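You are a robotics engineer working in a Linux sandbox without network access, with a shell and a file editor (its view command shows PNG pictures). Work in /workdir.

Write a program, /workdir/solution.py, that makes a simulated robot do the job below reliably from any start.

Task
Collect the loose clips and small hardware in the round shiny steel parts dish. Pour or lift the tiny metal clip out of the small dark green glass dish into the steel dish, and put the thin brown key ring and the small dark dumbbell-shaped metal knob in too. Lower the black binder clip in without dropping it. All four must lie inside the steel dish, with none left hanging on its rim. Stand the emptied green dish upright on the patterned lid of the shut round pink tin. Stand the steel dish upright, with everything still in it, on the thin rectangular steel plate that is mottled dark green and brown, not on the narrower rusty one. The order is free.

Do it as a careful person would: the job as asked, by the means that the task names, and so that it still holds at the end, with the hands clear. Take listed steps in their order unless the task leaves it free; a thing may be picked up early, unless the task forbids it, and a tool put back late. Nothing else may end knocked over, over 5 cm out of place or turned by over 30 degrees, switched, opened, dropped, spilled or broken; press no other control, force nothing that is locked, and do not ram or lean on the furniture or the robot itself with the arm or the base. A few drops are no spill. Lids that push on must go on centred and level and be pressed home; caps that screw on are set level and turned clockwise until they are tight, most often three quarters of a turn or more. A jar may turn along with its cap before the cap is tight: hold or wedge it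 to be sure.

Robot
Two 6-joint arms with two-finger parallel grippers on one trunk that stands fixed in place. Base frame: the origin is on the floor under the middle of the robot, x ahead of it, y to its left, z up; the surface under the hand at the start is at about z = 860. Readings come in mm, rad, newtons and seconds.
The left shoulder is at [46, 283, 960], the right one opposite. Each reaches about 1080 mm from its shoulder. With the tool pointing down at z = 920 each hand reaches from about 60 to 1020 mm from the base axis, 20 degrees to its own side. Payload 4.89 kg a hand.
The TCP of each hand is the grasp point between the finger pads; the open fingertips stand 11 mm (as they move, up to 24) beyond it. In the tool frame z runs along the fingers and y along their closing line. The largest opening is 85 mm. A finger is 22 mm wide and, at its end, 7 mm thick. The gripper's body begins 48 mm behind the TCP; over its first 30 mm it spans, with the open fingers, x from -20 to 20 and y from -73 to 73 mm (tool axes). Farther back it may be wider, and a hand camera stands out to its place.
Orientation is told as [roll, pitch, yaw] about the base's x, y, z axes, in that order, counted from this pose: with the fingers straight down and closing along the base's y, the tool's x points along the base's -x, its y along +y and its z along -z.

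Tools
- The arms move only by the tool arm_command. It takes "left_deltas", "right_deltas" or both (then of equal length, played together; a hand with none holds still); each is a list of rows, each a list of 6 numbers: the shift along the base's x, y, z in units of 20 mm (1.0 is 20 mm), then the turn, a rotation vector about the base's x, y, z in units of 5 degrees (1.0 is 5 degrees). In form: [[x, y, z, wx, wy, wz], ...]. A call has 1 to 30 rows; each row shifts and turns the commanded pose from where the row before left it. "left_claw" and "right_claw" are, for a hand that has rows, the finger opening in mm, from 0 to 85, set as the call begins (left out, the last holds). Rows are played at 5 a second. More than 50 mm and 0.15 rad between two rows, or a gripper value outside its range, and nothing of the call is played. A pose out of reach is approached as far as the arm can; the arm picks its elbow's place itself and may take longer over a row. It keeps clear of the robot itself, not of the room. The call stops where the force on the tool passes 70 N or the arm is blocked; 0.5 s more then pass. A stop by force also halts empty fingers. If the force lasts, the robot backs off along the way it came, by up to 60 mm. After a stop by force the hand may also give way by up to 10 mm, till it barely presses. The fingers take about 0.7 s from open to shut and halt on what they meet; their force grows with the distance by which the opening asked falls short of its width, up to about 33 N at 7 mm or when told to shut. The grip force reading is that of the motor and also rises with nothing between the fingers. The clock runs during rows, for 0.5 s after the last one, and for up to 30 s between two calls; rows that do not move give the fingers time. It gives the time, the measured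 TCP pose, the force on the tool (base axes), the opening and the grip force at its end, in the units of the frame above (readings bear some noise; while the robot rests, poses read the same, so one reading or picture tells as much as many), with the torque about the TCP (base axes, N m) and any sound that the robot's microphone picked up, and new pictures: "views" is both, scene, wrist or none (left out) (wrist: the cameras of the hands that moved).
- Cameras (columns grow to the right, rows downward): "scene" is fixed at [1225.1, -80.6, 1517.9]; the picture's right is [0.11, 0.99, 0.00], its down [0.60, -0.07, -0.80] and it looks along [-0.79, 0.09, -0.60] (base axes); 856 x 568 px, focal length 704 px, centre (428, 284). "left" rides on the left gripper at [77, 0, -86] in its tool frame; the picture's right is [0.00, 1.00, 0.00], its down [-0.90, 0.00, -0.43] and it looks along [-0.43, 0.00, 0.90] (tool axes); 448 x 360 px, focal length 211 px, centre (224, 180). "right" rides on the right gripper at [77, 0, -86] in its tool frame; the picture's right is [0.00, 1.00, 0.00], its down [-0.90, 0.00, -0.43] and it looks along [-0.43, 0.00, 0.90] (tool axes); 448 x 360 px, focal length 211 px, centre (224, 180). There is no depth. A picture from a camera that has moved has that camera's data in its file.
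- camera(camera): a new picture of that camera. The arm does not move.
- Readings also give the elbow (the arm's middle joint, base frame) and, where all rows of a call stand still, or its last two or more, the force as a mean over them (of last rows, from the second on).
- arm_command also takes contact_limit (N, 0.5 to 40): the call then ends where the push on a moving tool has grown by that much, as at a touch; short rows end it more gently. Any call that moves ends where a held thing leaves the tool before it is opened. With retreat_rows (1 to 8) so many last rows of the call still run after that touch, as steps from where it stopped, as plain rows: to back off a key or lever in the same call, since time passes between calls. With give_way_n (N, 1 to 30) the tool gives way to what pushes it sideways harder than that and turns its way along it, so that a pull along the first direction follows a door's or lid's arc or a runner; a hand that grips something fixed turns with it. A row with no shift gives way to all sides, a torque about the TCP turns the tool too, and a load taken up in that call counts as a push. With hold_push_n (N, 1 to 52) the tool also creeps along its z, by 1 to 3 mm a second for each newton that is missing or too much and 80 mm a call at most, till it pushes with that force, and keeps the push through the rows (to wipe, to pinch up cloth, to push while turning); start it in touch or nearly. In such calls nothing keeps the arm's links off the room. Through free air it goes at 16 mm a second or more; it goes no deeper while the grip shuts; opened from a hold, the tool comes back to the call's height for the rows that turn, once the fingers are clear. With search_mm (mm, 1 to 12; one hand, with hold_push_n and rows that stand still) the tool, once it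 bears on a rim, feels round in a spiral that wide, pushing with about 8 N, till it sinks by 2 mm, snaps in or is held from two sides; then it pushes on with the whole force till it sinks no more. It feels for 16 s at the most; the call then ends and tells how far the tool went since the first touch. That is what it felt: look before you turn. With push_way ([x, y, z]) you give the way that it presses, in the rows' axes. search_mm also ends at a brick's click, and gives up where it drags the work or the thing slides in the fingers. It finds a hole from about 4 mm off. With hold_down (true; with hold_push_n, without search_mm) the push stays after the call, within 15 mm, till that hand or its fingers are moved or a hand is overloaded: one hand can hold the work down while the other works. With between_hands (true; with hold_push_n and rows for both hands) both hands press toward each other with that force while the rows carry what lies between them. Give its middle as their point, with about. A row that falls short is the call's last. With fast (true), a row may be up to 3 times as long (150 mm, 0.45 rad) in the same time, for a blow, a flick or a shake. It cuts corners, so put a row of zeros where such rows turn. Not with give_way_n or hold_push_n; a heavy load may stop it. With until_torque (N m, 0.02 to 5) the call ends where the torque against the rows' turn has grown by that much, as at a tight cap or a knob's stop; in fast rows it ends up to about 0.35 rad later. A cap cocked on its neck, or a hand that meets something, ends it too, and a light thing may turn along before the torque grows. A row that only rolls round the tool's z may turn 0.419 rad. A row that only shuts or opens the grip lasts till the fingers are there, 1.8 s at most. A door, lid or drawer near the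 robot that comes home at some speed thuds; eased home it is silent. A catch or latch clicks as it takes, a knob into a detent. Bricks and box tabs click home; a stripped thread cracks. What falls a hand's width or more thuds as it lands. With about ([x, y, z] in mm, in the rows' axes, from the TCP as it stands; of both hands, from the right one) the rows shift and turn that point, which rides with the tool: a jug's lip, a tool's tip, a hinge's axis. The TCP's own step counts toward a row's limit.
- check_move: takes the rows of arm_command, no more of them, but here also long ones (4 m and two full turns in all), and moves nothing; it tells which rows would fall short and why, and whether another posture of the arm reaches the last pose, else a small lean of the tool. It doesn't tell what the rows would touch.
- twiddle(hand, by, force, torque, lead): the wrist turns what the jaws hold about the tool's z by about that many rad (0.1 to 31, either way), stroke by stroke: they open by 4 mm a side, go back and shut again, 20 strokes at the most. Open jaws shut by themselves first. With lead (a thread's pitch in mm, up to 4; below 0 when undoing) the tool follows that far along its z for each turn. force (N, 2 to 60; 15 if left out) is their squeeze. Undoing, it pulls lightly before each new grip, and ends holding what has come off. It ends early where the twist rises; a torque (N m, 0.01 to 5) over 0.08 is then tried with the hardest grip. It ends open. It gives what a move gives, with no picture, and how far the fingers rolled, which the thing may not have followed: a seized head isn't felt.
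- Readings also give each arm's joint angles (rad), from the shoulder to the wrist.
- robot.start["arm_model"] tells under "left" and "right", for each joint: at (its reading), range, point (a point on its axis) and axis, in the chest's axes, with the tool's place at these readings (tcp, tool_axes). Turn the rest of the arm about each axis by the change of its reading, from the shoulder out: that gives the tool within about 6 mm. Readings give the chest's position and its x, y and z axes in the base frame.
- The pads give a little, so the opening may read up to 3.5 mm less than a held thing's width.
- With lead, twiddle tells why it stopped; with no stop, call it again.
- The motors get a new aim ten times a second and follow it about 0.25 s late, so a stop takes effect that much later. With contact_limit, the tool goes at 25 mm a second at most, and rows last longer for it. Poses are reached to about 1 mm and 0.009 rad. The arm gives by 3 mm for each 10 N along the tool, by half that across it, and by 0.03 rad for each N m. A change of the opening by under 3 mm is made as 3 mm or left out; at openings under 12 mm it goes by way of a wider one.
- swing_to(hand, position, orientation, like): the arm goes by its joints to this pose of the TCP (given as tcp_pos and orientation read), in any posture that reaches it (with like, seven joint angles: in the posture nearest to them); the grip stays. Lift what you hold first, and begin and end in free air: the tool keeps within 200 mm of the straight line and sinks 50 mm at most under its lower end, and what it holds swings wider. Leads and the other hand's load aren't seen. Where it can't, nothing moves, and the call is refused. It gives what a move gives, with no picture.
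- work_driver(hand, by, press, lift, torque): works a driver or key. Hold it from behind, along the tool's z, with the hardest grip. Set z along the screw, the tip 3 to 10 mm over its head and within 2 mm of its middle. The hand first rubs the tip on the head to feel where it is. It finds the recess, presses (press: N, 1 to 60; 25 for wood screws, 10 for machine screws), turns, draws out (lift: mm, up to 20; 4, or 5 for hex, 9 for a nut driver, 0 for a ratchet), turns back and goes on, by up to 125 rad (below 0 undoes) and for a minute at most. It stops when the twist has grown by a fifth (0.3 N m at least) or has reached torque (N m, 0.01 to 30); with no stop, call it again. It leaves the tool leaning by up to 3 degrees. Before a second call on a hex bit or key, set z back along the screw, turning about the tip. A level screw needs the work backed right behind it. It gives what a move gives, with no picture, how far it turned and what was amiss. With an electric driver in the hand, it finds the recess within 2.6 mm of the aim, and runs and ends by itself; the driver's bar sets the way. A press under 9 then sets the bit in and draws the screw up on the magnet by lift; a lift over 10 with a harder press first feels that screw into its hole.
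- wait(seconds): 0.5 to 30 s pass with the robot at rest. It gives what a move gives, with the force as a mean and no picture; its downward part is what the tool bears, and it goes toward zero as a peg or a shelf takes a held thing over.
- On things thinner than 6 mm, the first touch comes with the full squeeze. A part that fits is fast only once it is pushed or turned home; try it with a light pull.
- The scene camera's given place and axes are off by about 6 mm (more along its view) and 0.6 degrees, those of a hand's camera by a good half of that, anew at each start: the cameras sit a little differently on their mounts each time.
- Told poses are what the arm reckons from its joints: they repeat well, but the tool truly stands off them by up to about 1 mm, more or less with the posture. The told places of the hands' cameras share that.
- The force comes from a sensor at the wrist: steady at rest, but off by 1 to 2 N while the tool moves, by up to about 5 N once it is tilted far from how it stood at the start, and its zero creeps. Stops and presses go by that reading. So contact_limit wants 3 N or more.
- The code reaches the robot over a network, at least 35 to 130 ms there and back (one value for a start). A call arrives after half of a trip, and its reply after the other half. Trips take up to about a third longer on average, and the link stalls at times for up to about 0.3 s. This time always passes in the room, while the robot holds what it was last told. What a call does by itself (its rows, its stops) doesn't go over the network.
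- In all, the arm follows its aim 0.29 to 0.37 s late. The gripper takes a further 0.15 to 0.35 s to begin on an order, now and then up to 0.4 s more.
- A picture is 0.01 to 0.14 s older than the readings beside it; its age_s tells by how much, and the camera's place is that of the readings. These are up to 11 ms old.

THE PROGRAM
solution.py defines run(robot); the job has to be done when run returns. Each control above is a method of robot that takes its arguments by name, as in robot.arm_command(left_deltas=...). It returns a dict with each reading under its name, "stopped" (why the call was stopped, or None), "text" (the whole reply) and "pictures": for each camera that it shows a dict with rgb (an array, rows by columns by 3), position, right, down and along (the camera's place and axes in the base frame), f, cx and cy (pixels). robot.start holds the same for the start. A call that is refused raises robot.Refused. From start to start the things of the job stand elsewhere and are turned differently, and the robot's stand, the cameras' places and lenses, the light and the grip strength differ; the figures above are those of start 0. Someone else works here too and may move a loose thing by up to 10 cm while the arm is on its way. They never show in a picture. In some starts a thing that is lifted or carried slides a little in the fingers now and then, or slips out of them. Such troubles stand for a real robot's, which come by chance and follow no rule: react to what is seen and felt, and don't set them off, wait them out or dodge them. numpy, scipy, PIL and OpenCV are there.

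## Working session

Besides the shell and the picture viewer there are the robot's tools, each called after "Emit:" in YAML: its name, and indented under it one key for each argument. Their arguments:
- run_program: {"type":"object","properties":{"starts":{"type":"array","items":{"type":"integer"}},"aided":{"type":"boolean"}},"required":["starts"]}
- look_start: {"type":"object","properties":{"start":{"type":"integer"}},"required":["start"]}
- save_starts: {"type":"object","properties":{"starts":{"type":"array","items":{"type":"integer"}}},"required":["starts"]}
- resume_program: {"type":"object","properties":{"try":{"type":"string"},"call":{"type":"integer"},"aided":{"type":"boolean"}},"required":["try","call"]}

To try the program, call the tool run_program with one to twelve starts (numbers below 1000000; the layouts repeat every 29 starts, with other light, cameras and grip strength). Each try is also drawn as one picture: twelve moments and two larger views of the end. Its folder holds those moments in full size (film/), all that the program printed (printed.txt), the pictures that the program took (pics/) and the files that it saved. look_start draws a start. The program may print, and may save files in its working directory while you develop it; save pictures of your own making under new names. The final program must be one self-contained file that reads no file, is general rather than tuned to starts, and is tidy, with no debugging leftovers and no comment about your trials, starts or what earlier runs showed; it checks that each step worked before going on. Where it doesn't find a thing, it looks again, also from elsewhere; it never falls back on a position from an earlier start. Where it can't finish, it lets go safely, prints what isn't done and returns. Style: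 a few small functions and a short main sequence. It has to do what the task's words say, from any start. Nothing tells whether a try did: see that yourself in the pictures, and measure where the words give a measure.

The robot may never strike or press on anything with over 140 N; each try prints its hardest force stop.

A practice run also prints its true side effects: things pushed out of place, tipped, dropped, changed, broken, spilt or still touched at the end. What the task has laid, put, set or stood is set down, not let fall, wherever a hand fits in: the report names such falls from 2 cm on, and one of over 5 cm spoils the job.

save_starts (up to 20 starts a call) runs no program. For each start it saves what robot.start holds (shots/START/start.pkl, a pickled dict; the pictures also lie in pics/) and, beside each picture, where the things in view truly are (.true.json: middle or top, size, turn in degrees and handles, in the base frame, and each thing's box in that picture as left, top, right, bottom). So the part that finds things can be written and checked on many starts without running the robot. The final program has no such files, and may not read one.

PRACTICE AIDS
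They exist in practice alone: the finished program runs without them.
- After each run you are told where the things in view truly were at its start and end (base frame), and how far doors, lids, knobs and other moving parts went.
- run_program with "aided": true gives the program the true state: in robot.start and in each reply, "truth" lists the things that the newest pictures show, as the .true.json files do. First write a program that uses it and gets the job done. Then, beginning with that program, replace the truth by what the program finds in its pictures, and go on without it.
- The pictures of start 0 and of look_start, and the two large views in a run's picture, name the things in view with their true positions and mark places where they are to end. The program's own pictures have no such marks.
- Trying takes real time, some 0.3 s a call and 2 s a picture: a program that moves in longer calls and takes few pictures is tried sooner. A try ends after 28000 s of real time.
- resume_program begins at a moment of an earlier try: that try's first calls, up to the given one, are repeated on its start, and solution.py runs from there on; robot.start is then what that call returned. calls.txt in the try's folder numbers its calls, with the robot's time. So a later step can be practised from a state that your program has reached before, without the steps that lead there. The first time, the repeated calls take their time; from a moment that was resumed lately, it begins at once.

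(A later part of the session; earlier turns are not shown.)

View /workdir/shots/0/pics/000_scene.png

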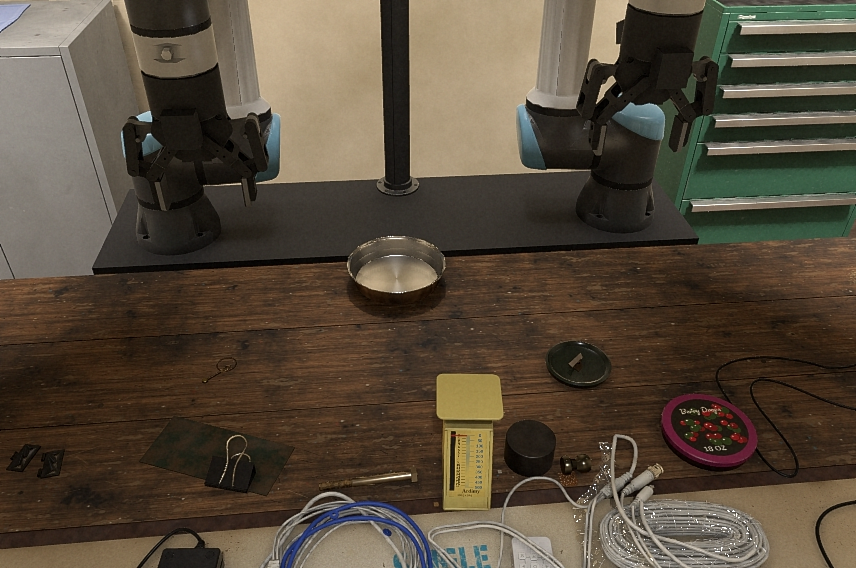

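```bash
cd /workdir; mkdir -p dev; cat > dev/common.py <<'EOF'
import pickle, json, numpy as np, cv2
def load(s):
    return pickle.load(open(f'/workdir/shots/{s}/start.pkl','rb'))
def truth(s):
    out={}
    for c in ('scene','left','right'):
        for t in json.load(open(f'/workdir/shots/{s}/pics/000_{c}.true.json'))['things']:
            n=t['name']
            if n=='hinge leaf':
                k=[a for a in out if a.startswith('hinge') and out[a]['centre']==t['centre']]
                if k: continue
                n='hinge leaf%d'%len([a for a in out if a.startswith('hinge')])
            out.setdefault(n,t)
    return out
EOF
cd dev; python3 -c "
from common import *
T={s:truth(s) for s in range(29)}
names=sorted(set(n for s in T for n in T[s]))
for n in names:
    print(n)
    for s in T:
        t=T[s].get(n)
        if t: print('  ',s,t['centre'],t.get('size'),t.get('yaw'),t.get('tilt'),t.get('foot_top_z'), t.get('axis',''), t.get('pivot',''))
" > layouts.txt; grep -v '^  ' layouts.txt; cat layouts.txt | head -330
```

```text
12 volt supply
binder clip
black power test lead
clip handle
clip jaw
dark green dish
gasket eye
green steel plate
hinge leaf0
hinge leaf1
key ring
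long bolt
metal clip
metal knob
red test plug
round steel block
round tin
scale pan
scale pointer
spring scale
steel parts dish
supply switch
thin white lead
tin lid
white signal lead
wrapped cable hank
12 volt supply
   14 [685.0, 734.0, 905.0] [110.0, 132.0, 90.0] 0.0 0 [860.0, 950.0]  
binder clip
   0 [682.0, -239.0, 871.0] [50.0, 52.0, 19.0] 73.0 0 [862.0, 880.0]  
   1 [573.0, -369.0, 871.0] [50.0, 52.0, 19.0] -68.0 0 [862.0, 880.0]  
   2 [508.0, -431.0, 871.0] [50.0, 52.0, 19.0] -5.0 0 [862.0, 880.0]  
   3 [748.0, -333.0, 871.0] [50.0, 52.0, 19.0] 17.0 0 [862.0, 880.0]  
   4 [504.0, -281.0, 871.0] [50.0, 52.0, 19.0] 86.0 0 [862.0, 880.0]  
   5 [481.0, -246.0, 871.0] [50.0, 52.0, 19.0] 131.0 0 [862.0, 880.0]  
   6 [573.0, -203.0, 871.0] [50.0, 52.0, 19.0] -175.0 0 [862.0, 880.0]  
   7 [589.0, -397.0, 871.0] [50.0, 52.0, 19.0] 7.0 0 [862.0, 880.0]  
   8 [689.0, -209.0, 871.0] [50.0, 52.0, 19.0] 7.0 0 [862.0, 880.0]  
   9 [512.0, -390.0, 871.0] [50.0, 52.0, 19.0] 148.0 0 [862.0, 880.0]  
   10 [649.0, -397.0, 871.0] [50.0, 52.0, 19.0] -162.0 0 [862.0, 880.0]  
   11 [724.0, -295.0, 871.0] [50.0, 52.0, 19.0] 96.0 0 [862.0, 880.0]  
   12 [528.0, -289.0, 871.0] [50.0, 52.0, 19.0] 104.0 0 [862.0, 880.0]  
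   13 [653.0, -135.0, 871.0] [50.0, 52.0, 19.0] 103.0 0 [862.0, 880.0]  
   14 [511.0, -261.0, 871.0] [50.0, 52.0, 19.0] -77.0 0 [862.0, 880.0]  
   15 [723.0, -233.0, 871.0] [50.0, 52.0, 19.0] 103.0 0 [862.0, 880.0]  
   16 [590.0, -286.0, 871.0] [50.0, 52.0, 19.0] -49.0 0 [862.0, 880.0]  
   17 [570.0, -404.0, 871.0] [50.0, 52.0, 19.0] -41.0 0 [862.0, 880.0]  
   18 [630.0, -172.0, 871.0] [50.0, 52.0, 19.0] 87.0 0 [862.0, 880.0]  
   19 [644.0, -354.0, 871.0] [50.0, 52.0, 19.0] -68.0 0 [862.0, 880.0]  
   20 [618.0, -272.0, 871.0] [50.0, 52.0, 19.0] -30.0 0 [862.0, 880.0]  
   21 [533.0, -316.0, 871.0] [50.0, 52.0, 19.0] -134.0 0 [862.0, 880.0]  
   22 [668.0, -270.0, 871.0] [50.0, 52.0, 19.0] -158.0 0 [862.0, 880.0]  
   23 [641.0, -339.0, 871.0] [50.0, 52.0, 19.0] 24.0 0 [862.0, 880.0]  
   24 [560.0, -281.0, 871.0] [50.0, 52.0, 19.0] 102.0 0 [862.0, 880.0]  
   25 [526.0, -224.0, 871.0] [50.0, 52.0, 19.0] -75.0 0 [862.0, 880.0]  
   26 [578.0, -166.0, 871.0] [50.0, 52.0, 19.0] 48.0 0 [862.0, 880.0]  
   27 [564.0, -356.0, 871.0] [50.0, 52.0, 19.0] -95.0 0 [862.0, 880.0]  
   28 [701.0, -425.0, 871.0] [50.0, 52.0, 19.0] 19.0 0 [862.0, 880.0]  
black power test lead
   1 [629.0, 482.0, 883.0] None None None None  
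   5 [579.0, 532.0, 883.0] None None None None  
   7 [579.0, 482.0, 883.0] None None None None  
   13 [629.0, 482.0, 883.0] None None None None  
   14 [679.0, 532.0, 883.0] None None None None  
   16 [629.0, 432.0, 883.0] None None None None  
   17 [679.0, 482.0, 883.0] None None None None  
   20 [679.0, 482.0, 883.0] None None None None  
   21 [579.0, 482.0, 883.0] None None None None  
   25 [629.0, 482.0, 883.0] None None None None  
   28 [629.0, 432.0, 883.0] None None None None  
clip handle
   0 [693.0, -243.0, 873.0] None None None None [-0.29, -0.96, 0.0] [680.0, -239.0, 881.0]
   2 [507.0, -443.0, 873.0] None None None None [-1.0, 0.08, 0.0] [508.0, -429.0, 881.0]
   4 [516.0, -282.0, 873.0] None None None None [-0.07, -1.0, 0.0] [502.0, -281.0, 881.0]
   5 [490.0, -238.0, 873.0] None None None None [0.66, -0.75, 0.0] [480.0, -247.0, 881.0]
   6 [573.0, -191.0, 873.0] None None None None [1.0, 0.08, 0.0] [574.0, -205.0, 881.0]
   8 [691.0, -220.0, 873.0] None None None None [-0.99, -0.12, 0.0] [689.0, -207.0, 881.0]
   9 [519.0, -380.0, 873.0] None None None None [0.84, -0.54, 0.0] [511.0, -391.0, 881.0]
   10 [646.0, -386.0, 873.0] None None None None [0.95, 0.31, 0.0] [650.0, -399.0, 881.0]
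   11 [736.0, -294.0, 873.0] None None None None [0.11, -0.99, 0.0] [722.0, -295.0, 881.0]
   12 [539.0, -286.0, 873.0] None None None None [0.24, -0.97, 0.0] [526.0, -290.0, 881.0]
   13 [665.0, -133.0, 873.0] None None None None [0.23, -0.97, 0.0] [651.0, -136.0, 881.0]
   14 [499.0, -263.0, 873.0] None None None None [-0.23, 0.97, 0.0] [513.0, -260.0, 881.0]
   15 [735.0, -231.0, 873.0] None None None None [0.22, -0.98, 0.0] [722.0, -234.0, 881.0]
   16 [581.0, -294.0, 873.0] None None None None [-0.66, 0.75, 0.0] [591.0, -285.0, 881.0]
   17 [562.0, -413.0, 873.0] None None None None [-0.76, 0.66, 0.0] [571.0, -403.0, 881.0]
   18 [642.0, -173.0, 873.0] None None None None [-0.06, -1.0, 0.0] [628.0, -172.0, 881.0]
   19 [633.0, -358.0, 873.0] None None None None [-0.37, 0.93, 0.0] [646.0, -353.0, 881.0]
   20 [612.0, -282.0, 873.0] None None None None [-0.87, 0.5, 0.0] [619.0, -270.0, 881.0]
   22 [663.0, -259.0, 873.0] None None None None [0.92, 0.38, 0.0] [669.0, -271.0, 881.0]
   23 [646.0, -349.0, 873.0] None None None None [-0.92, -0.4, 0.0] [641.0, -337.0, 881.0]
   24 [571.0, -278.0, 873.0] None None None None [0.21, -0.98, 0.0] [558.0, -281.0, 881.0]
   25 [515.0, -227.0, 873.0] None None None None [-0.26, 0.97, 0.0] [528.0, -224.0, 881.0]
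   26 [587.0, -174.0, 873.0] None None None None [-0.67, -0.74, 0.0] [577.0, -165.0, 881.0]
   27 [552.0, -355.0, 873.0] None None None None [0.09, 1.0, 0.0] [566.0, -356.0, 881.0]
clip jaw
   0 [547.0, 197.0, 872.0] None None None None [-0.73, -0.68, 0.0] [548.0, 201.0, 871.0]
   1 [547.0, 197.0, 872.0] None None None None [-0.73, -0.68, 0.0] [548.0, 201.0, 871.0]
   2 [497.0, 147.0, 872.0] None None None None [-0.73, -0.68, 0.0] [498.0, 151.0, 871.0]
   3 [597.0, 247.0, 872.0] None None None None [-0.73, -0.68, 0.0] [598.0, 251.0, 871.0]
   4 [547.0, 197.0, 872.0] None None None None [-0.73, -0.68, 0.0] [548.0, 201.0, 871.0]
   5 [497.0, 247.0, 872.0] None None None None [-0.73, -0.68, 0.0] [498.0, 251.0, 871.0]
   6 [597.0, 197.0, 872.0] None None None None [-0.73, -0.68, 0.0] [598.0, 201.0, 871.0]
   7 [497.0, 197.0, 872.0] None None None None [-0.73, -0.68, 0.0] [498.0, 201.0, 871.0]
   8 [597.0, 247.0, 872.0] None None None None [-0.73, -0.68, 0.0] [598.0, 251.0, 871.0]
   9 [547.0, 147.0, 872.0] None None None None [-0.73, -0.68, 0.0] [548.0, 151.0, 871.0]
   10 [597.0, 147.0, 872.0] None None None None [-0.73, -0.68, 0.0] [598.0, 151.0, 871.0]
   11 [547.0, 197.0, 872.0] None None None None [-0.73, -0.68, 0.0] [548.0, 201.0, 871.0]
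   12 [497.0, 247.0, 872.0] None None None None [-0.73, -0.68, 0.0] [498.0, 251.0, 871.0]
   13 [547.0, 197.0, 872.0] None None None None [-0.73, -0.68, 0.0] [548.0, 201.0, 871.0]
   14 [597.0, 247.0, 872.0] None None None None [-0.73, -0.68, 0.0] [598.0, 251.0, 871.0]
   15 [547.0, 247.0, 872.0] None None None None [-0.73, -0.68, 0.0] [548.0, 251.0, 871.0]
   16 [547.0, 147.0, 872.0] None None None None [-0.73, -0.68, 0.0] [548.0, 151.0, 871.0]
   17 [597.0, 197.0, 872.0] None None None None [-0.73, -0.68, 0.0] [598.0, 201.0, 871.0]
   18 [547.0, 197.0, 872.0] None None None None [-0.73, -0.68, 0.0] [548.0, 201.0, 871.0]
   19 [547.0, 147.0, 872.0] None None None None [-0.73, -0.68, 0.0] [548.0, 151.0, 871.0]
   20 [597.0, 197.0, 872.0] None None None None [-0.73, -0.68, 0.0] [598.0, 201.0, 871.0]
   21 [497.0, 197.0, 872.0] None None None None [-0.73, -0.68, 0.0] [498.0, 201.0, 871.0]
   22 [597.0, 197.0, 872.0] None None None None [-0.73, -0.68, 0.0] [598.0, 201.0, 871.0]
   23 [547.0, 197.0, 872.0] None None None None [-0.73, -0.68, 0.0] [548.0, 201.0, 871.0]
   24 [547.0, 197.0, 872.0] None None None None [-0.73, -0.68, 0.0] [548.0, 201.0, 871.0]
   25 [547.0, 197.0, 872.0] None None None None [-0.73, -0.68, 0.0] [548.0, 201.0, 871.0]
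   26 [497.0, 247.0, 872.0] None None None None [-0.73, -0.68, 0.0] [498.0, 251.0, 871.0]
   27 [547.0, 197.0, 872.0] None None None None [-0.73, -0.68, 0.0] [548.0, 201.0, 871.0]
   28 [547.0, 147.0, 872.0] None None None None [-0.73, -0.68, 0.0] [548.0, 151.0, 871.0]
dark green dish
   0 [550.0, 200.0, 866.0] [88.0, 86.0, 12.0] 90.0 0 [860.0, 872.0]  
   1 [550.0, 200.0, 866.0] [88.0, 86.0, 12.0] 90.0 0 [860.0, 872.0]  
   2 [500.0, 150.0, 866.0] [88.0, 86.0, 12.0] 90.0 0 [860.0, 872.0]  
   3 [600.0, 250.0, 866.0] [88.0, 86.0, 12.0] 90.0 0 [860.0, 872.0]  
   4 [550.0, 200.0, 866.0] [88.0, 86.0, 12.0] 90.0 0 [860.0, 872.0]  
   5 [500.0, 250.0, 866.0] [88.0, 86.0, 12.0] 90.0 0 [860.0, 872.0]  
   6 [600.0, 200.0, 866.0] [88.0, 86.0, 12.0] 90.0 0 [860.0, 872.0]  
   7 [500.0, 200.0, 866.0] [88.0, 86.0, 12.0] 90.0 0 [860.0, 872.0]  
   8 [600.0, 250.0, 866.0] [88.0, 86.0, 12.0] 90.0 0 [860.0, 872.0]  
   9 [550.0, 150.0, 866.0] [88.0, 86.0, 12.0] 90.0 0 [860.0, 872.0]  
   10 [600.0, 150.0, 866.0] [88.0, 86.0, 12.0] 90.0 0 [860.0, 872.0]  
   11 [550.0, 200.0, 866.0] [88.0, 86.0, 12.0] 90.0 0 [860.0, 872.0]  
   12 [500.0, 250.0, 866.0] [88.0, 86.0, 12.0] 90.0 0 [860.0, 872.0]  
   13 [550.0, 200.0, 866.0] [88.0, 86.0, 12.0] 90.0 0 [860.0, 872.0]  
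   14 [600.0, 250.0, 866.0] [88.0, 86.0, 12.0] 90.0 0 [860.0, 872.0]  
   15 [550.0, 250.0, 866.0] [88.0, 86.0, 12.0] 90.0 0 [860.0, 872.0]  
   16 [550.0, 150.0, 866.0] [88.0, 86.0, 12.0] 90.0 0 [860.0, 872.0]  
   17 [600.0, 200.0, 866.0] [88.0, 86.0, 12.0] 90.0 0 [860.0, 872.0]  
   18 [550.0, 200.0, 866.0] [88.0, 86.0, 12.0] 90.0 0 [860.0, 872.0]  
   19 [550.0, 150.0, 866.0] [88.0, 86.0, 12.0] 90.0 0 [860.0, 872.0]  
   20 [600.0, 200.0, 866.0] [88.0, 86.0, 12.0] 90.0 0 [860.0, 872.0]  
   21 [500.0, 200.0, 866.0] [88.0, 86.0, 12.0] 90.0 0 [860.0, 872.0]  
   22 [600.0, 200.0, 866.0] [88.0, 86.0, 12.0] 90.0 0 [860.0, 872.0]  
   23 [550.0, 200.0, 866.0] [88.0, 86.0, 12.0] 90.0 0 [860.0, 872.0]  
   24 [550.0, 200.0, 866.0] [88.0, 86.0, 12.0] 90.0 0 [860.0, 872.0]  
   25 [550.0, 200.0, 866.0] [88.0, 86.0, 12.0] 90.0 0 [860.0, 872.0]  
   26 [500.0, 250.0, 866.0] [88.0, 86.0, 12.0] 90.0 0 [860.0, 872.0]  
   27 [550.0, 200.0, 866.0] [88.0, 86.0, 12.0] 90.0 0 [860.0, 872.0]  
   28 [550.0, 150.0, 866.0] [88.0, 86.0, 12.0] 90.0 0 [860.0, 872.0]  
gasket eye
   6 [807.0, -126.0, 871.0] [9.0, 9.0, 2.0] 88.0 8 [869.0, 873.0]  
   8 [807.0, -76.0, 871.0] [9.0, 9.0, 2.0] 88.0 8 [869.0, 873.0]  
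   11 [757.0, -126.0, 871.0] [9.0, 9.0, 2.0] 88.0 8 [869.0, 873.0]  
   12 [707.0, -76.0, 871.0] [9.0, 9.0, 2.0] 88.0 8 [869.0, 873.0]  
   13 [757.0, -126.0, 871.0] [9.0, 9.0, 2.0] 88.0 8 [869.0, 873.0]  
   16 [757.0, -175.0, 871.0] [9.0, 9.0, 2.0] 88.0 8 [869.0, 873.0]  
   18 [757.0, -126.0, 871.0] [9.0, 9.0, 2.0] 88.0 8 [869.0, 873.0]  
   19 [757.0, -176.0, 871.0] [9.0, 9.0, 2.0] 88.0 8 [869.0, 873.0]  
   21 [707.0, -126.0, 871.0] [9.0, 9.0, 2.0] 88.0 8 [869.0, 873.0]  
   23 [757.0, -126.0, 871.0] [9.0, 9.0, 2.0] 88.0 8 [869.0, 873.0]  
   24 [757.0, -126.0, 871.0] [9.0, 9.0, 2.0] 88.0 8 [869.0, 873.0]  
   26 [707.0, -76.0, 871.0] [9.0, 9.0, 2.0] 88.0 8 [869.0, 873.0]  
   27 [757.0, -126.0, 871.0] [9.0, 9.0, 2.0] 88.0 8 [869.0, 873.0]  
green steel plate
   0 [654.0, -263.0, 861.0] [171.0, 89.0, 2.0] 62.0 0 [860.0, 862.0]  
   1 [579.0, -333.0, 861.0] [171.0, 89.0, 2.0] -79.0 0 [860.0, 862.0]  
   2 [479.0, -409.0, 861.0] [171.0, 89.0, 2.0] -16.0 0 [860.0, 862.0]  
   3 [713.0, -323.0, 861.0] [171.0, 89.0, 2.0] 6.0 0 [860.0, 862.0]  
   4 [482.0, -311.0, 861.0] [171.0, 89.0, 2.0] 75.0 0 [860.0, 862.0]  
   5 [487.0, -282.0, 861.0] [171.0, 89.0, 2.0] 120.0 0 [860.0, 862.0]  
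   6 [606.0, -220.0, 861.0] [171.0, 89.0, 2.0] 173.0 0 [860.0, 862.0]  
   7 [556.0, -381.0, 861.0] [171.0, 89.0, 2.0] -5.0 0 [860.0, 862.0]  
   8 [656.0, -193.0, 861.0] [171.0, 89.0, 2.0] -4.0 0 [860.0, 862.0]  
   9 [528.0, -423.0, 861.0] [171.0, 89.0, 2.0] 136.0 0 [860.0, 862.0]  
   10 [685.0, -406.0, 861.0] [171.0, 89.0, 2.0] -173.0 0 [860.0, 862.0]  
   11 [708.0, -328.0, 861.0] [171.0, 89.0, 2.0] 85.0 0 [860.0, 862.0]  
   12 [516.0, -324.0, 861.0] [171.0, 89.0, 2.0] 92.0 0 [860.0, 862.0]  
   13 [641.0, -170.0, 861.0] [171.0, 89.0, 2.0] 92.0 0 [860.0, 862.0]  
   14 [523.0, -226.0, 861.0] [171.0, 89.0, 2.0] -88.0 0 [860.0, 862.0]  
   15 [711.0, -268.0, 861.0] [171.0, 89.0, 2.0] 91.0 0 [860.0, 862.0]  
   16 [584.0, -250.0, 861.0] [171.0, 89.0, 2.0] -60.0 0 [860.0, 862.0]  
   17 [559.0, -369.0, 861.0] [171.0, 89.0, 2.0] -52.0 0 [860.0, 862.0]  
   18 [609.0, -202.0, 861.0] [171.0, 89.0, 2.0] 75.0 0 [860.0, 862.0]  
   19 [651.0, -318.0, 861.0] [171.0, 89.0, 2.0] -80.0 0 [860.0, 862.0]  
   20 [601.0, -239.0, 861.0] [171.0, 89.0, 2.0] -41.0 0 [860.0, 862.0]  
   21 [569.0, -307.0, 861.0] [171.0, 89.0, 2.0] -145.0 0 [860.0, 862.0]  
   22 [704.0, -276.0, 861.0] [171.0, 89.0, 2.0] -169.0 0 [860.0, 862.0]  
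   23 [605.0, -333.0, 861.0] [171.0, 89.0, 2.0] 12.0 0 [860.0, 862.0]  
   24 [547.0, -315.0, 861.0] [171.0, 89.0, 2.0] 91.0 0 [860.0, 862.0]  
   25 [537.0, -189.0, 861.0] [171.0, 89.0, 2.0] -86.0 0 [860.0, 862.0]  
   26 [543.0, -176.0, 861.0] [171.0, 89.0, 2.0] 37.0 0 [860.0, 862.0]  
   27 [586.0, -327.0, 861.0] [171.0, 89.0, 2.0] -107.0 0 [860.0, 862.0]  
   28 [665.0, -417.0, 861.0] [171.0, 89.0, 2.0] 8.0 0 [860.0, 862.0]  
hinge leaf0
   0 [650.0, -452.0, 862.0] [24.0, 38.0, 5.0] 98.0 0 [860.0, 864.0]  
   2 [600.0, -502.0, 862.0] [24.0, 38.0, 5.0] 98.0 0 [860.0, 864.0]  
   8 [700.0, -402.0, 862.0] [24.0, 38.0, 5.0] 98.0 0 [860.0, 864.0]  
   12 [600.0, -402.0, 862.0] [24.0, 38.0, 5.0] 98.0 0 [860.0, 864.0]  
   13 [650.0, -452.0, 862.0] [24.0, 38.0, 5.0] 98.0 0 [860.0, 864.0]  
   15 [650.0, -402.0, 862.0] [24.0, 38.0, 5.0] 98.0 0 [860.0, 864.0]  
   24 [650.0, -452.0, 862.0] [24.0, 38.0, 5.0] 98.0 0 [860.0, 864.0]  
hinge leaf1
   0 [638.0, -488.0, 862.0] [24.0, 38.0, 5.0] 76.0 0 [860.0, 864.0]  
   15 [638.0, -438.0, 862.0] [24.0, 38.0, 5.0] 76.0 0 [860.0, 864.0]  
key ring
   0 [511.0, -279.0, 864.0] [57.0, 29.0, 9.0] -36.0 0 [860.0, 869.0]  
   1 [426.0, -291.0, 864.0] [57.0, 29.0, 9.0] 146.0 0 [860.0, 869.0]  
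   2 [440.0, -260.0, 864.0] [57.0, 29.0, 9.0] 124.0 0 [860.0, 869.0]  
   3 [373.0, -131.0, 864.0] [57.0, 29.0, 9.0] 3.0 0 [860.0, 869.0]  
   4 [431.0, -107.0, 864.0] [57.0, 29.0, 9.0] -180.0 0 [860.0, 869.0]  
   5 [478.0, 89.0, 864.0] [57.0, 29.0, 9.0] 111.0 0 [860.0, 869.0]  
   6 [500.0, -336.0, 864.0] [57.0, 29.0, 9.0] -170.0 0 [860.0, 869.0]  
   7 [337.0, -364.0, 864.0] [57.0, 29.0, 9.0] 16.0 0 [860.0, 869.0]  
   8 [430.0, -250.0, 864.0] [57.0, 29.0, 9.0] -173.0 0 [860.0, 869.0]  
   9 [506.0, -7.0, 864.0] [57.0, 29.0, 9.0] -74.0 0 [860.0, 869.0]  
   10 [542.0, -219.0, 864.0] [57.0, 29.0, 9.0] 22.0 0 [860.0, 869.0]  
   11 [527.0, -211.0, 864.0] [57.0, 29.0, 9.0] -163.0 0 [860.0, 869.0]  
   12 [254.0, -212.0, 864.0] [57.0, 29.0, 9.0] 76.0 0 [860.0, 869.0]  
   13 [421.0, -356.0, 864.0] [57.0, 29.0, 9.0] -122.0 0 [860.0, 869.0]  
   14 [553.0, -96.0, 864.0] [57.0, 29.0, 9.0] 152.0 0 [860.0, 869.0]  
   15 [469.0, -243.0, 864.0] [57.0, 29.0, 9.0] -119.0 0 [860.0, 869.0]  
   16 [494.0, -441.0, 864.0] [57.0, 29.0, 9.0] 24.0 0 [860.0, 869.0]  
   17 [360.0, -211.0, 864.0] [57.0, 29.0, 9.0] 116.0 0 [860.0, 869.0]  
   18 [460.0, -233.0, 864.0] [57.0, 29.0, 9.0] -170.0 0 [860.0, 869.0]  
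   19 [427.0, -204.0, 864.0] [57.0, 29.0, 9.0] -161.0 0 [860.0, 869.0]  
   20 [410.0, -167.0, 864.0] [57.0, 29.0, 9.0] 119.0 0 [860.0, 869.0]  
   21 [403.0, -161.0, 864.0] [57.0, 29.0, 9.0] 142.0 0 [860.0, 869.0]  
   22 [518.0, -230.0, 864.0] [57.0, 29.0, 9.0] 52.0 0 [860.0, 869.0]  
   23 [376.0, -205.0, 864.0] [57.0, 29.0, 9.0] 172.0 0 [860.0, 869.0]  
   24 [454.0, -174.0, 864.0] [57.0, 29.0, 9.0] -67.0 0 [860.0, 869.0]  
   25 [500.0, -334.0, 864.0] [57.0, 29.0, 9.0] 171.0 0 [860.0, 869.0]  
   26 [378.0, -97.0, 864.0] [57.0, 29.0, 9.0] -106.0 0 [860.0, 869.0]  
   27 [301.0, -162.0, 864.0] [57.0, 29.0, 9.0] 43.0 0 [860.0, 869.0]  
   28 [518.0, -400.0, 864.0] [57.0, 29.0, 9.0] -167.0 0 [860.0, 869.0]  
long bolt
   0 [711.0, -87.0, 868.0] [111.0, 19.0, 17.0] 90.0 0 [860.0, 877.0]  
   2 [661.0, -137.0, 868.0] [111.0, 19.0, 17.0] 90.0 0 [860.0, 877.0]  
   3 [761.0, -37.0, 868.0] [111.0, 19.0, 17.0] 90.0 0 [860.0, 877.0]  
   4 [711.0, -87.0, 868.0] [111.0, 19.0, 17.0] 90.0 0 [860.0, 877.0]  
   6 [761.0, -87.0, 868.0] [111.0, 19.0, 17.0] 90.0 0 [860.0, 877.0]  
   7 [661.0, -87.0, 868.0] [111.0, 19.0, 17.0] 90.0 0 [860.0, 877.0]  
   8 [761.0, -37.0, 868.0] [111.0, 19.0, 17.0] 90.0 0 [860.0, 877.0]  
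   9 [711.0, -137.0, 868.0] [111.0, 19.0, 17.0] 90.0 0 [860.0, 877.0]  
   10 [761.0, -137.0, 868.0] [111.0, 19.0, 17.0] 90.0 0 [860.0, 877.0]  
   11 [711.0, -87.0, 868.0] [111.0, 19.0, 17.0] 90.0 0 [860.0, 877.0]  
   12 [661.0, -37.0, 868.0] [111.0, 19.0, 17.0] 90.0 0 [860.0, 877.0]  
   15 [711.0, -37.0, 868.0] [111.0, 19.0, 17.0] 90.0 0 [860.0, 877.0]  
   16 [711.0, -137.0, 868.0] [111.0, 19.0, 17.0] 90.0 0 [860.0, 877.0]  
   17 [761.0, -87.0, 868.0] [111.0, 19.0, 17.0] 90.0 0 [860.0, 877.0]  
   18 [711.0, -87.0, 868.0] [111.0, 19.0, 17.0] 90.0 0 [860.0, 877.0]  
   19 [711.0, -137.0, 868.0] [111.0, 19.0, 17.0] 90.0 0 [860.0, 877.0]  
   21 [661.0, -87.0, 868.0] [111.0, 19.0, 17.0] 90.0 0 [860.0, 877.0]  
   23 [711.0, -87.0, 868.0] [111.0, 19.0, 17.0] 90.0 0 [860.0, 877.0]  
   24 [711.0, -87.0, 868.0] [111.0, 19.0, 17.0] 90.0 0 [860.0, 877.0]  
   25 [711.0, -87.0, 868.0] [111.0, 19.0, 17.0] 90.0 0 [860.0, 877.0]  
   26 [661.0, -37.0, 868.0] [111.0, 19.0, 17.0] 90.0 0 [860.0, 877.0]  
   27 [711.0, -87.0, 868.0] [111.0, 19.0, 17.0] 90.0 0 [860.0, 877.0]  
metal clip
   0 [550.0, 200.0, 868.0] [14.0, 25.0, 6.0] 90.0 0 [865.0, 871.0]  
   1 [550.0, 200.0, 868.0] [14.0, 25.0, 6.0] 90.0 0 [865.0, 871.0]  
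   2 [500.0, 150.0, 868.0] [14.0, 25.0, 6.0] 90.0 0 [865.0, 871.0]  
   3 [600.0, 250.0, 868.0] [14.0, 25.0, 6.0] 90.0 0 [865.0, 871.0]  
   4 [550.0, 200.0, 868.0] [14.0, 25.0, 6.0] 90.0 0 [865.0, 871.0]  
   5 [500.0, 250.0, 868.0] [14.0, 25.0, 6.0] 90.0 0 [865.0, 871.0]  
   6 [600.0, 200.0, 868.0] [14.0, 25.0, 6.0] 90.0 0 [865.0, 871.0]  
   7 [500.0, 200.0, 868.0] [14.0, 25.0, 6.0] 90.0 0 [865.0, 871.0]  
   9 [550.0, 150.0, 868.0] [14.0, 25.0, 6.0] 90.0 0 [865.0, 871.0]  
   10 [600.0, 150.0, 868.0] [14.0, 25.0, 6.0] 90.0 0 [865.0, 871.0]  
   11 [550.0, 200.0, 868.0] [14.0, 25.0, 6.0] 90.0 0 [865.0, 871.0]  
   12 [500.0, 250.0, 868.0] [14.0, 25.0, 6.0] 90.0 0 [865.0, 871.0]  
   13 [550.0, 200.0, 868.0] [14.0, 25.0, 6.0] 90.0 0 [865.0, 871.0]  
   14 [600.0, 250.0, 868.0] [14.0, 25.0, 6.0] 90.0 0 [865.0, 871.0]  
   15 [550.0, 250.0, 868.0] [14.0, 25.0, 6.0] 90.0 0 [865.0, 871.0]  
   16 [550.0, 150.0, 868.0] [14.0, 25.0, 6.0] 90.0 0 [865.0, 871.0]  
   17 [600.0, 200.0, 868.0] [14.0, 25.0, 6.0] 90.0 0 [865.0, 871.0]  
   18 [550.0, 200.0, 868.0] [14.0, 25.0, 6.0] 90.0 0 [865.0, 871.0]  
   19 [550.0, 150.0, 868.0] [14.0, 25.0, 6.0] 90.0 0 [865.0, 871.0]  
   20 [600.0, 200.0, 868.0] [14.0, 25.0, 6.0] 90.0 0 [865.0, 871.0]  
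   21 [500.0, 200.0, 868.0] [14.0, 25.0, 6.0] 90.0 0 [865.0, 871.0]  
   23 [550.0, 200.0, 868.0] [14.0, 25.0, 6.0] 90.0 0 [865.0, 871.0]  
   24 [550.0, 200.0, 868.0] [14.0, 25.0, 6.0] 90.0 0 [865.0, 871.0]  
   25 [550.0, 200.0, 868.0] [14.0, 25.0, 6.0] 90.0 0 [865.0, 871.0]  
   26 [500.0, 250.0, 868.0] [14.0, 25.0, 6.0] 90.0 0 [865.0, 871.0]  
   28 [550.0, 150.0, 868.0] [14.0, 25.0, 6.0] 90.0 0 [865.0, 871.0]  
metal knob
   0 [716.0, 151.0, 871.0] [33.0, 23.0, 22.0] 90.0 0 [860.0, 882.0]  
   1 [716.0, 151.0, 871.0] [33.0, 23.0, 22.0] 90.0 0 [860.0, 882.0]  
   2 [666.0, 101.0, 871.0] [33.0, 23.0, 22.0] 90.0 0 [860.0, 882.0]  
   3 [766.0, 201.0, 871.0] [33.0, 23.0, 22.0] 90.0 0 [860.0, 882.0]  
   4 [716.0, 151.0, 871.0] [33.0, 23.0, 22.0] 90.0 0 [860.0, 882.0]  
   5 [666.0, 201.0, 871.0] [33.0, 23.0, 22.0] 90.0 0 [860.0, 882.0]  
   6 [766.0, 151.0, 871.0] [33.0, 23.0, 22.0] 90.0 0 [860.0, 882.0]  
   7 [666.0, 151.0, 871.0] [33.0, 23.0, 22.0] 90.0 0 [860.0, 882.0]  
   8 [766.0, 201.0, 871.0] [33.0, 23.0, 22.0] 90.0 0 [860.0, 882.0]  
   9 [716.0, 101.0, 871.0] [33.0, 23.0, 22.0] 90.0 0 [860.0, 882.0]  
   10 [766.0, 101.0, 871.0] [33.0, 23.0, 22.0] 90.0 0 [860.0, 882.0]  
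   11 [716.0, 151.0, 871.0] [33.0, 23.0, 22.0] 90.0 0 [860.0, 882.0]  
   12 [666.0, 201.0, 871.0] [33.0, 23.0, 22.0] 90.0 0 [860.0, 882.0]  
   13 [716.0, 151.0, 871.0] [33.0, 23.0, 22.0] 90.0 0 [860.0, 882.0]  
   14 [766.0, 201.0, 871.0] [33.0, 23.0, 22.0] 90.0 0 [860.0, 882.0]  
   15 [716.0, 201.0, 871.0] [33.0, 23.0, 22.0] 90.0 0 [860.0, 882.0]  
   16 [716.0, 101.0, 871.0] [33.0, 23.0, 22.0] 90.0 0 [860.0, 882.0]  
   17 [766.0, 151.0, 871.0] [33.0, 23.0, 22.0] 90.0 0 [860.0, 882.0]  
   18 [716.0, 151.0, 871.0] [33.0, 23.0, 22.0] 90.0 0 [860.0, 882.0]  
   19 [716.0, 101.0, 871.0] [33.0, 23.0, 22.0] 90.0 0 [860.0, 882.0]  
   20 [766.0, 151.0, 871.0] [33.0, 23.0, 22.0] 90.0 0 [860.0, 882.0]  
   21 [666.0, 151.0, 871.0] [33.0, 23.0, 22.0] 90.0 0 [860.0, 882.0]  
   22 [766.0, 151.0, 871.0] [33.0, 23.0, 22.0] 90.0 0 [860.0, 882.0]  
   23 [716.0, 151.0, 871.0] [33.0, 23.0, 22.0] 90.0 0 [860.0, 882.0]  
   24 [716.0, 151.0, 871.0] [33.0, 23.0, 22.0] 90.0 0 [860.0, 882.0]  
   25 [716.0, 151.0, 871.0] [33.0, 23.0, 22.0] 90.0 0 [860.0, 882.0]  
   26 [666.0, 201.0, 871.0] [33.0, 23.0, 22.0] 90.0 0 [860.0, 882.0]  
   27 [716.0, 151.0, 871.0] [33.0, 23.0, 22.0] 90.0 0 [860.0, 882.0]  
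   28 [716.0, 101.0, 871.0] [33.0, 23.0, 22.0] 90.0 0 [860.0, 882.0]  
red test plug
   5 [555.0, 695.0, 963.0] [10.0, 10.0, 45.0] 90.0 0 [940.0, 985.0]  
   14 [655.0, 695.0, 963.0] [10.0, 10.0, 45.0] 90.0 0 [940.0, 985.0]  
round steel block
   0 [692.0, 101.0, 877.0] [58.0, 58.0, 34.0] 90.0 0 [860.0, 894.0]  
   1 [692.0, 101.0, 877.0] [58.0, 58.0, 34.0] 90.0 0 [860.0, 894.0]  
   2 [642.0, 51.0, 877.0] [58.0, 58.0, 34.0] 90.0 0 [860.0, 894.0]  
   3 [742.0, 151.0, 877.0] [58.0, 58.0, 34.0] 90.0 0 [860.0, 894.0]  
   4 [692.0, 101.0, 877.0] [58.0, 58.0, 34.0] 90.0 0 [860.0, 894.0]  
   5 [642.0, 151.0, 877.0] [58.0, 58.0, 34.0] 90.0 0 [860.0, 894.0]  
   6 [742.0, 101.0, 877.0] [58.0, 58.0, 34.0] 90.0 0 [860.0, 894.0]  
   7 [642.0, 101.0, 877.0] [58.0, 58.0, 34.0] 90.0 0 [860.0, 894.0]  
   12 [642.0, 151.0, 877.0] [58.0, 58.0, 34.0] 90.0 0 [860.0, 894.0]  
   13 [692.0, 101.0, 877.0] [58.0, 58.0, 34.0] 90.0 0 [860.0, 894.0]  
   14 [742.0, 151.0, 877.0] [58.0, 58.0, 34.0] 90.0 0 [860.0, 894.0]  
   15 [692.0, 151.0, 877.0] [58.0, 58.0, 34.0] 90.0 0 [860.0, 894.0]  
   16 [692.0, 52.0, 877.0] [58.0, 58.0, 34.0] 90.0 0 [860.0, 894.0]  
   17 [742.0, 101.0, 877.0] [58.0, 58.0, 34.0] 90.0 0 [860.0, 894.0]  
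   18 [692.0, 101.0, 877.0] [58.0, 58.0, 34.0] 90.0 0 [860.0, 894.0]  
   20 [742.0, 101.0, 877.0] [58.0, 58.0, 34.0] 90.0 0 [860.0, 894.0]  
   22 [742.0, 101.0, 877.0] [58.0, 58.0, 34.0] 90.0 0 [860.0, 894.0]  
   24 [692.0, 101.0, 877.0] [58.0, 58.0, 34.0] 90.0 0 [860.0, 894.0]  
   25 [692.0, 101.0, 877.0] [58.0, 58.0, 34.0] 90.0 0 [860.0, 894.0]  
   27 [692.0, 101.0, 877.0] [58.0, 58.0, 34.0] 90.0 0 [860.0, 894.0]  
   28 [692.0, 51.0, 877.0] [58.0, 58.0, 34.0] 90.0 0 [860.0, 894.0]  
round tin
   0 [682.0, 323.0, 869.0] [106.0, 104.0, 17.0] 90.0 0 [860.0, 877.0]  
   1 [682.0, 323.0, 869.0] [106.0, 104.0, 17.0] 90.0 0 [860.0, 877.0]  
   2 [632.0, 273.0, 869.0] [106.0, 104.0, 17.0] 90.0 0 [860.0, 877.0]  
   3 [732.0, 373.0, 869.0] [106.0, 104.0, 17.0] 90.0 0 [860.0, 877.0]  
   4 [682.0, 323.0, 869.0] [106.0, 104.0, 17.0] 90.0 0 [860.0, 877.0]  
   5 [632.0, 373.0, 869.0] [106.0, 104.0, 17.0] 90.0 0 [860.0, 877.0]  
   6 [732.0, 323.0, 869.0] [106.0, 104.0, 17.0] 90.0 0 [860.0, 877.0]  
   7 [632.0, 323.0, 869.0] [106.0, 104.0, 17.0] 90.0 0 [860.0, 877.0]  
   9 [682.0, 273.0, 869.0] [106.0, 104.0, 17.0] 90.0 0 [860.0, 877.0]  
   13 [682.0, 323.0, 869.0] [106.0, 104.0, 17.0] 90.0 0 [860.0, 877.0]  
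```

```bash
cd /workdir/dev; python3 -c "
from common import *
for k in range(0,29,6):
    ims=[load(s)['pictures']['scene']['rgb'][150:,:,::-1].copy() for s in range(k,min(k+6,29))]
    for i,im in enumerate(ims): cv2.putText(im,str(k+i),(10,30),0,1,(0,255,255),2)
    while len(ims)<6: ims.append(ims[0]*0)
    cv2.imwrite(f'm{k}.png',np.vstack([np.hstack(ims[i:i+2]) for i in (0,2,4)]))
"
```

```text
(no output)
```

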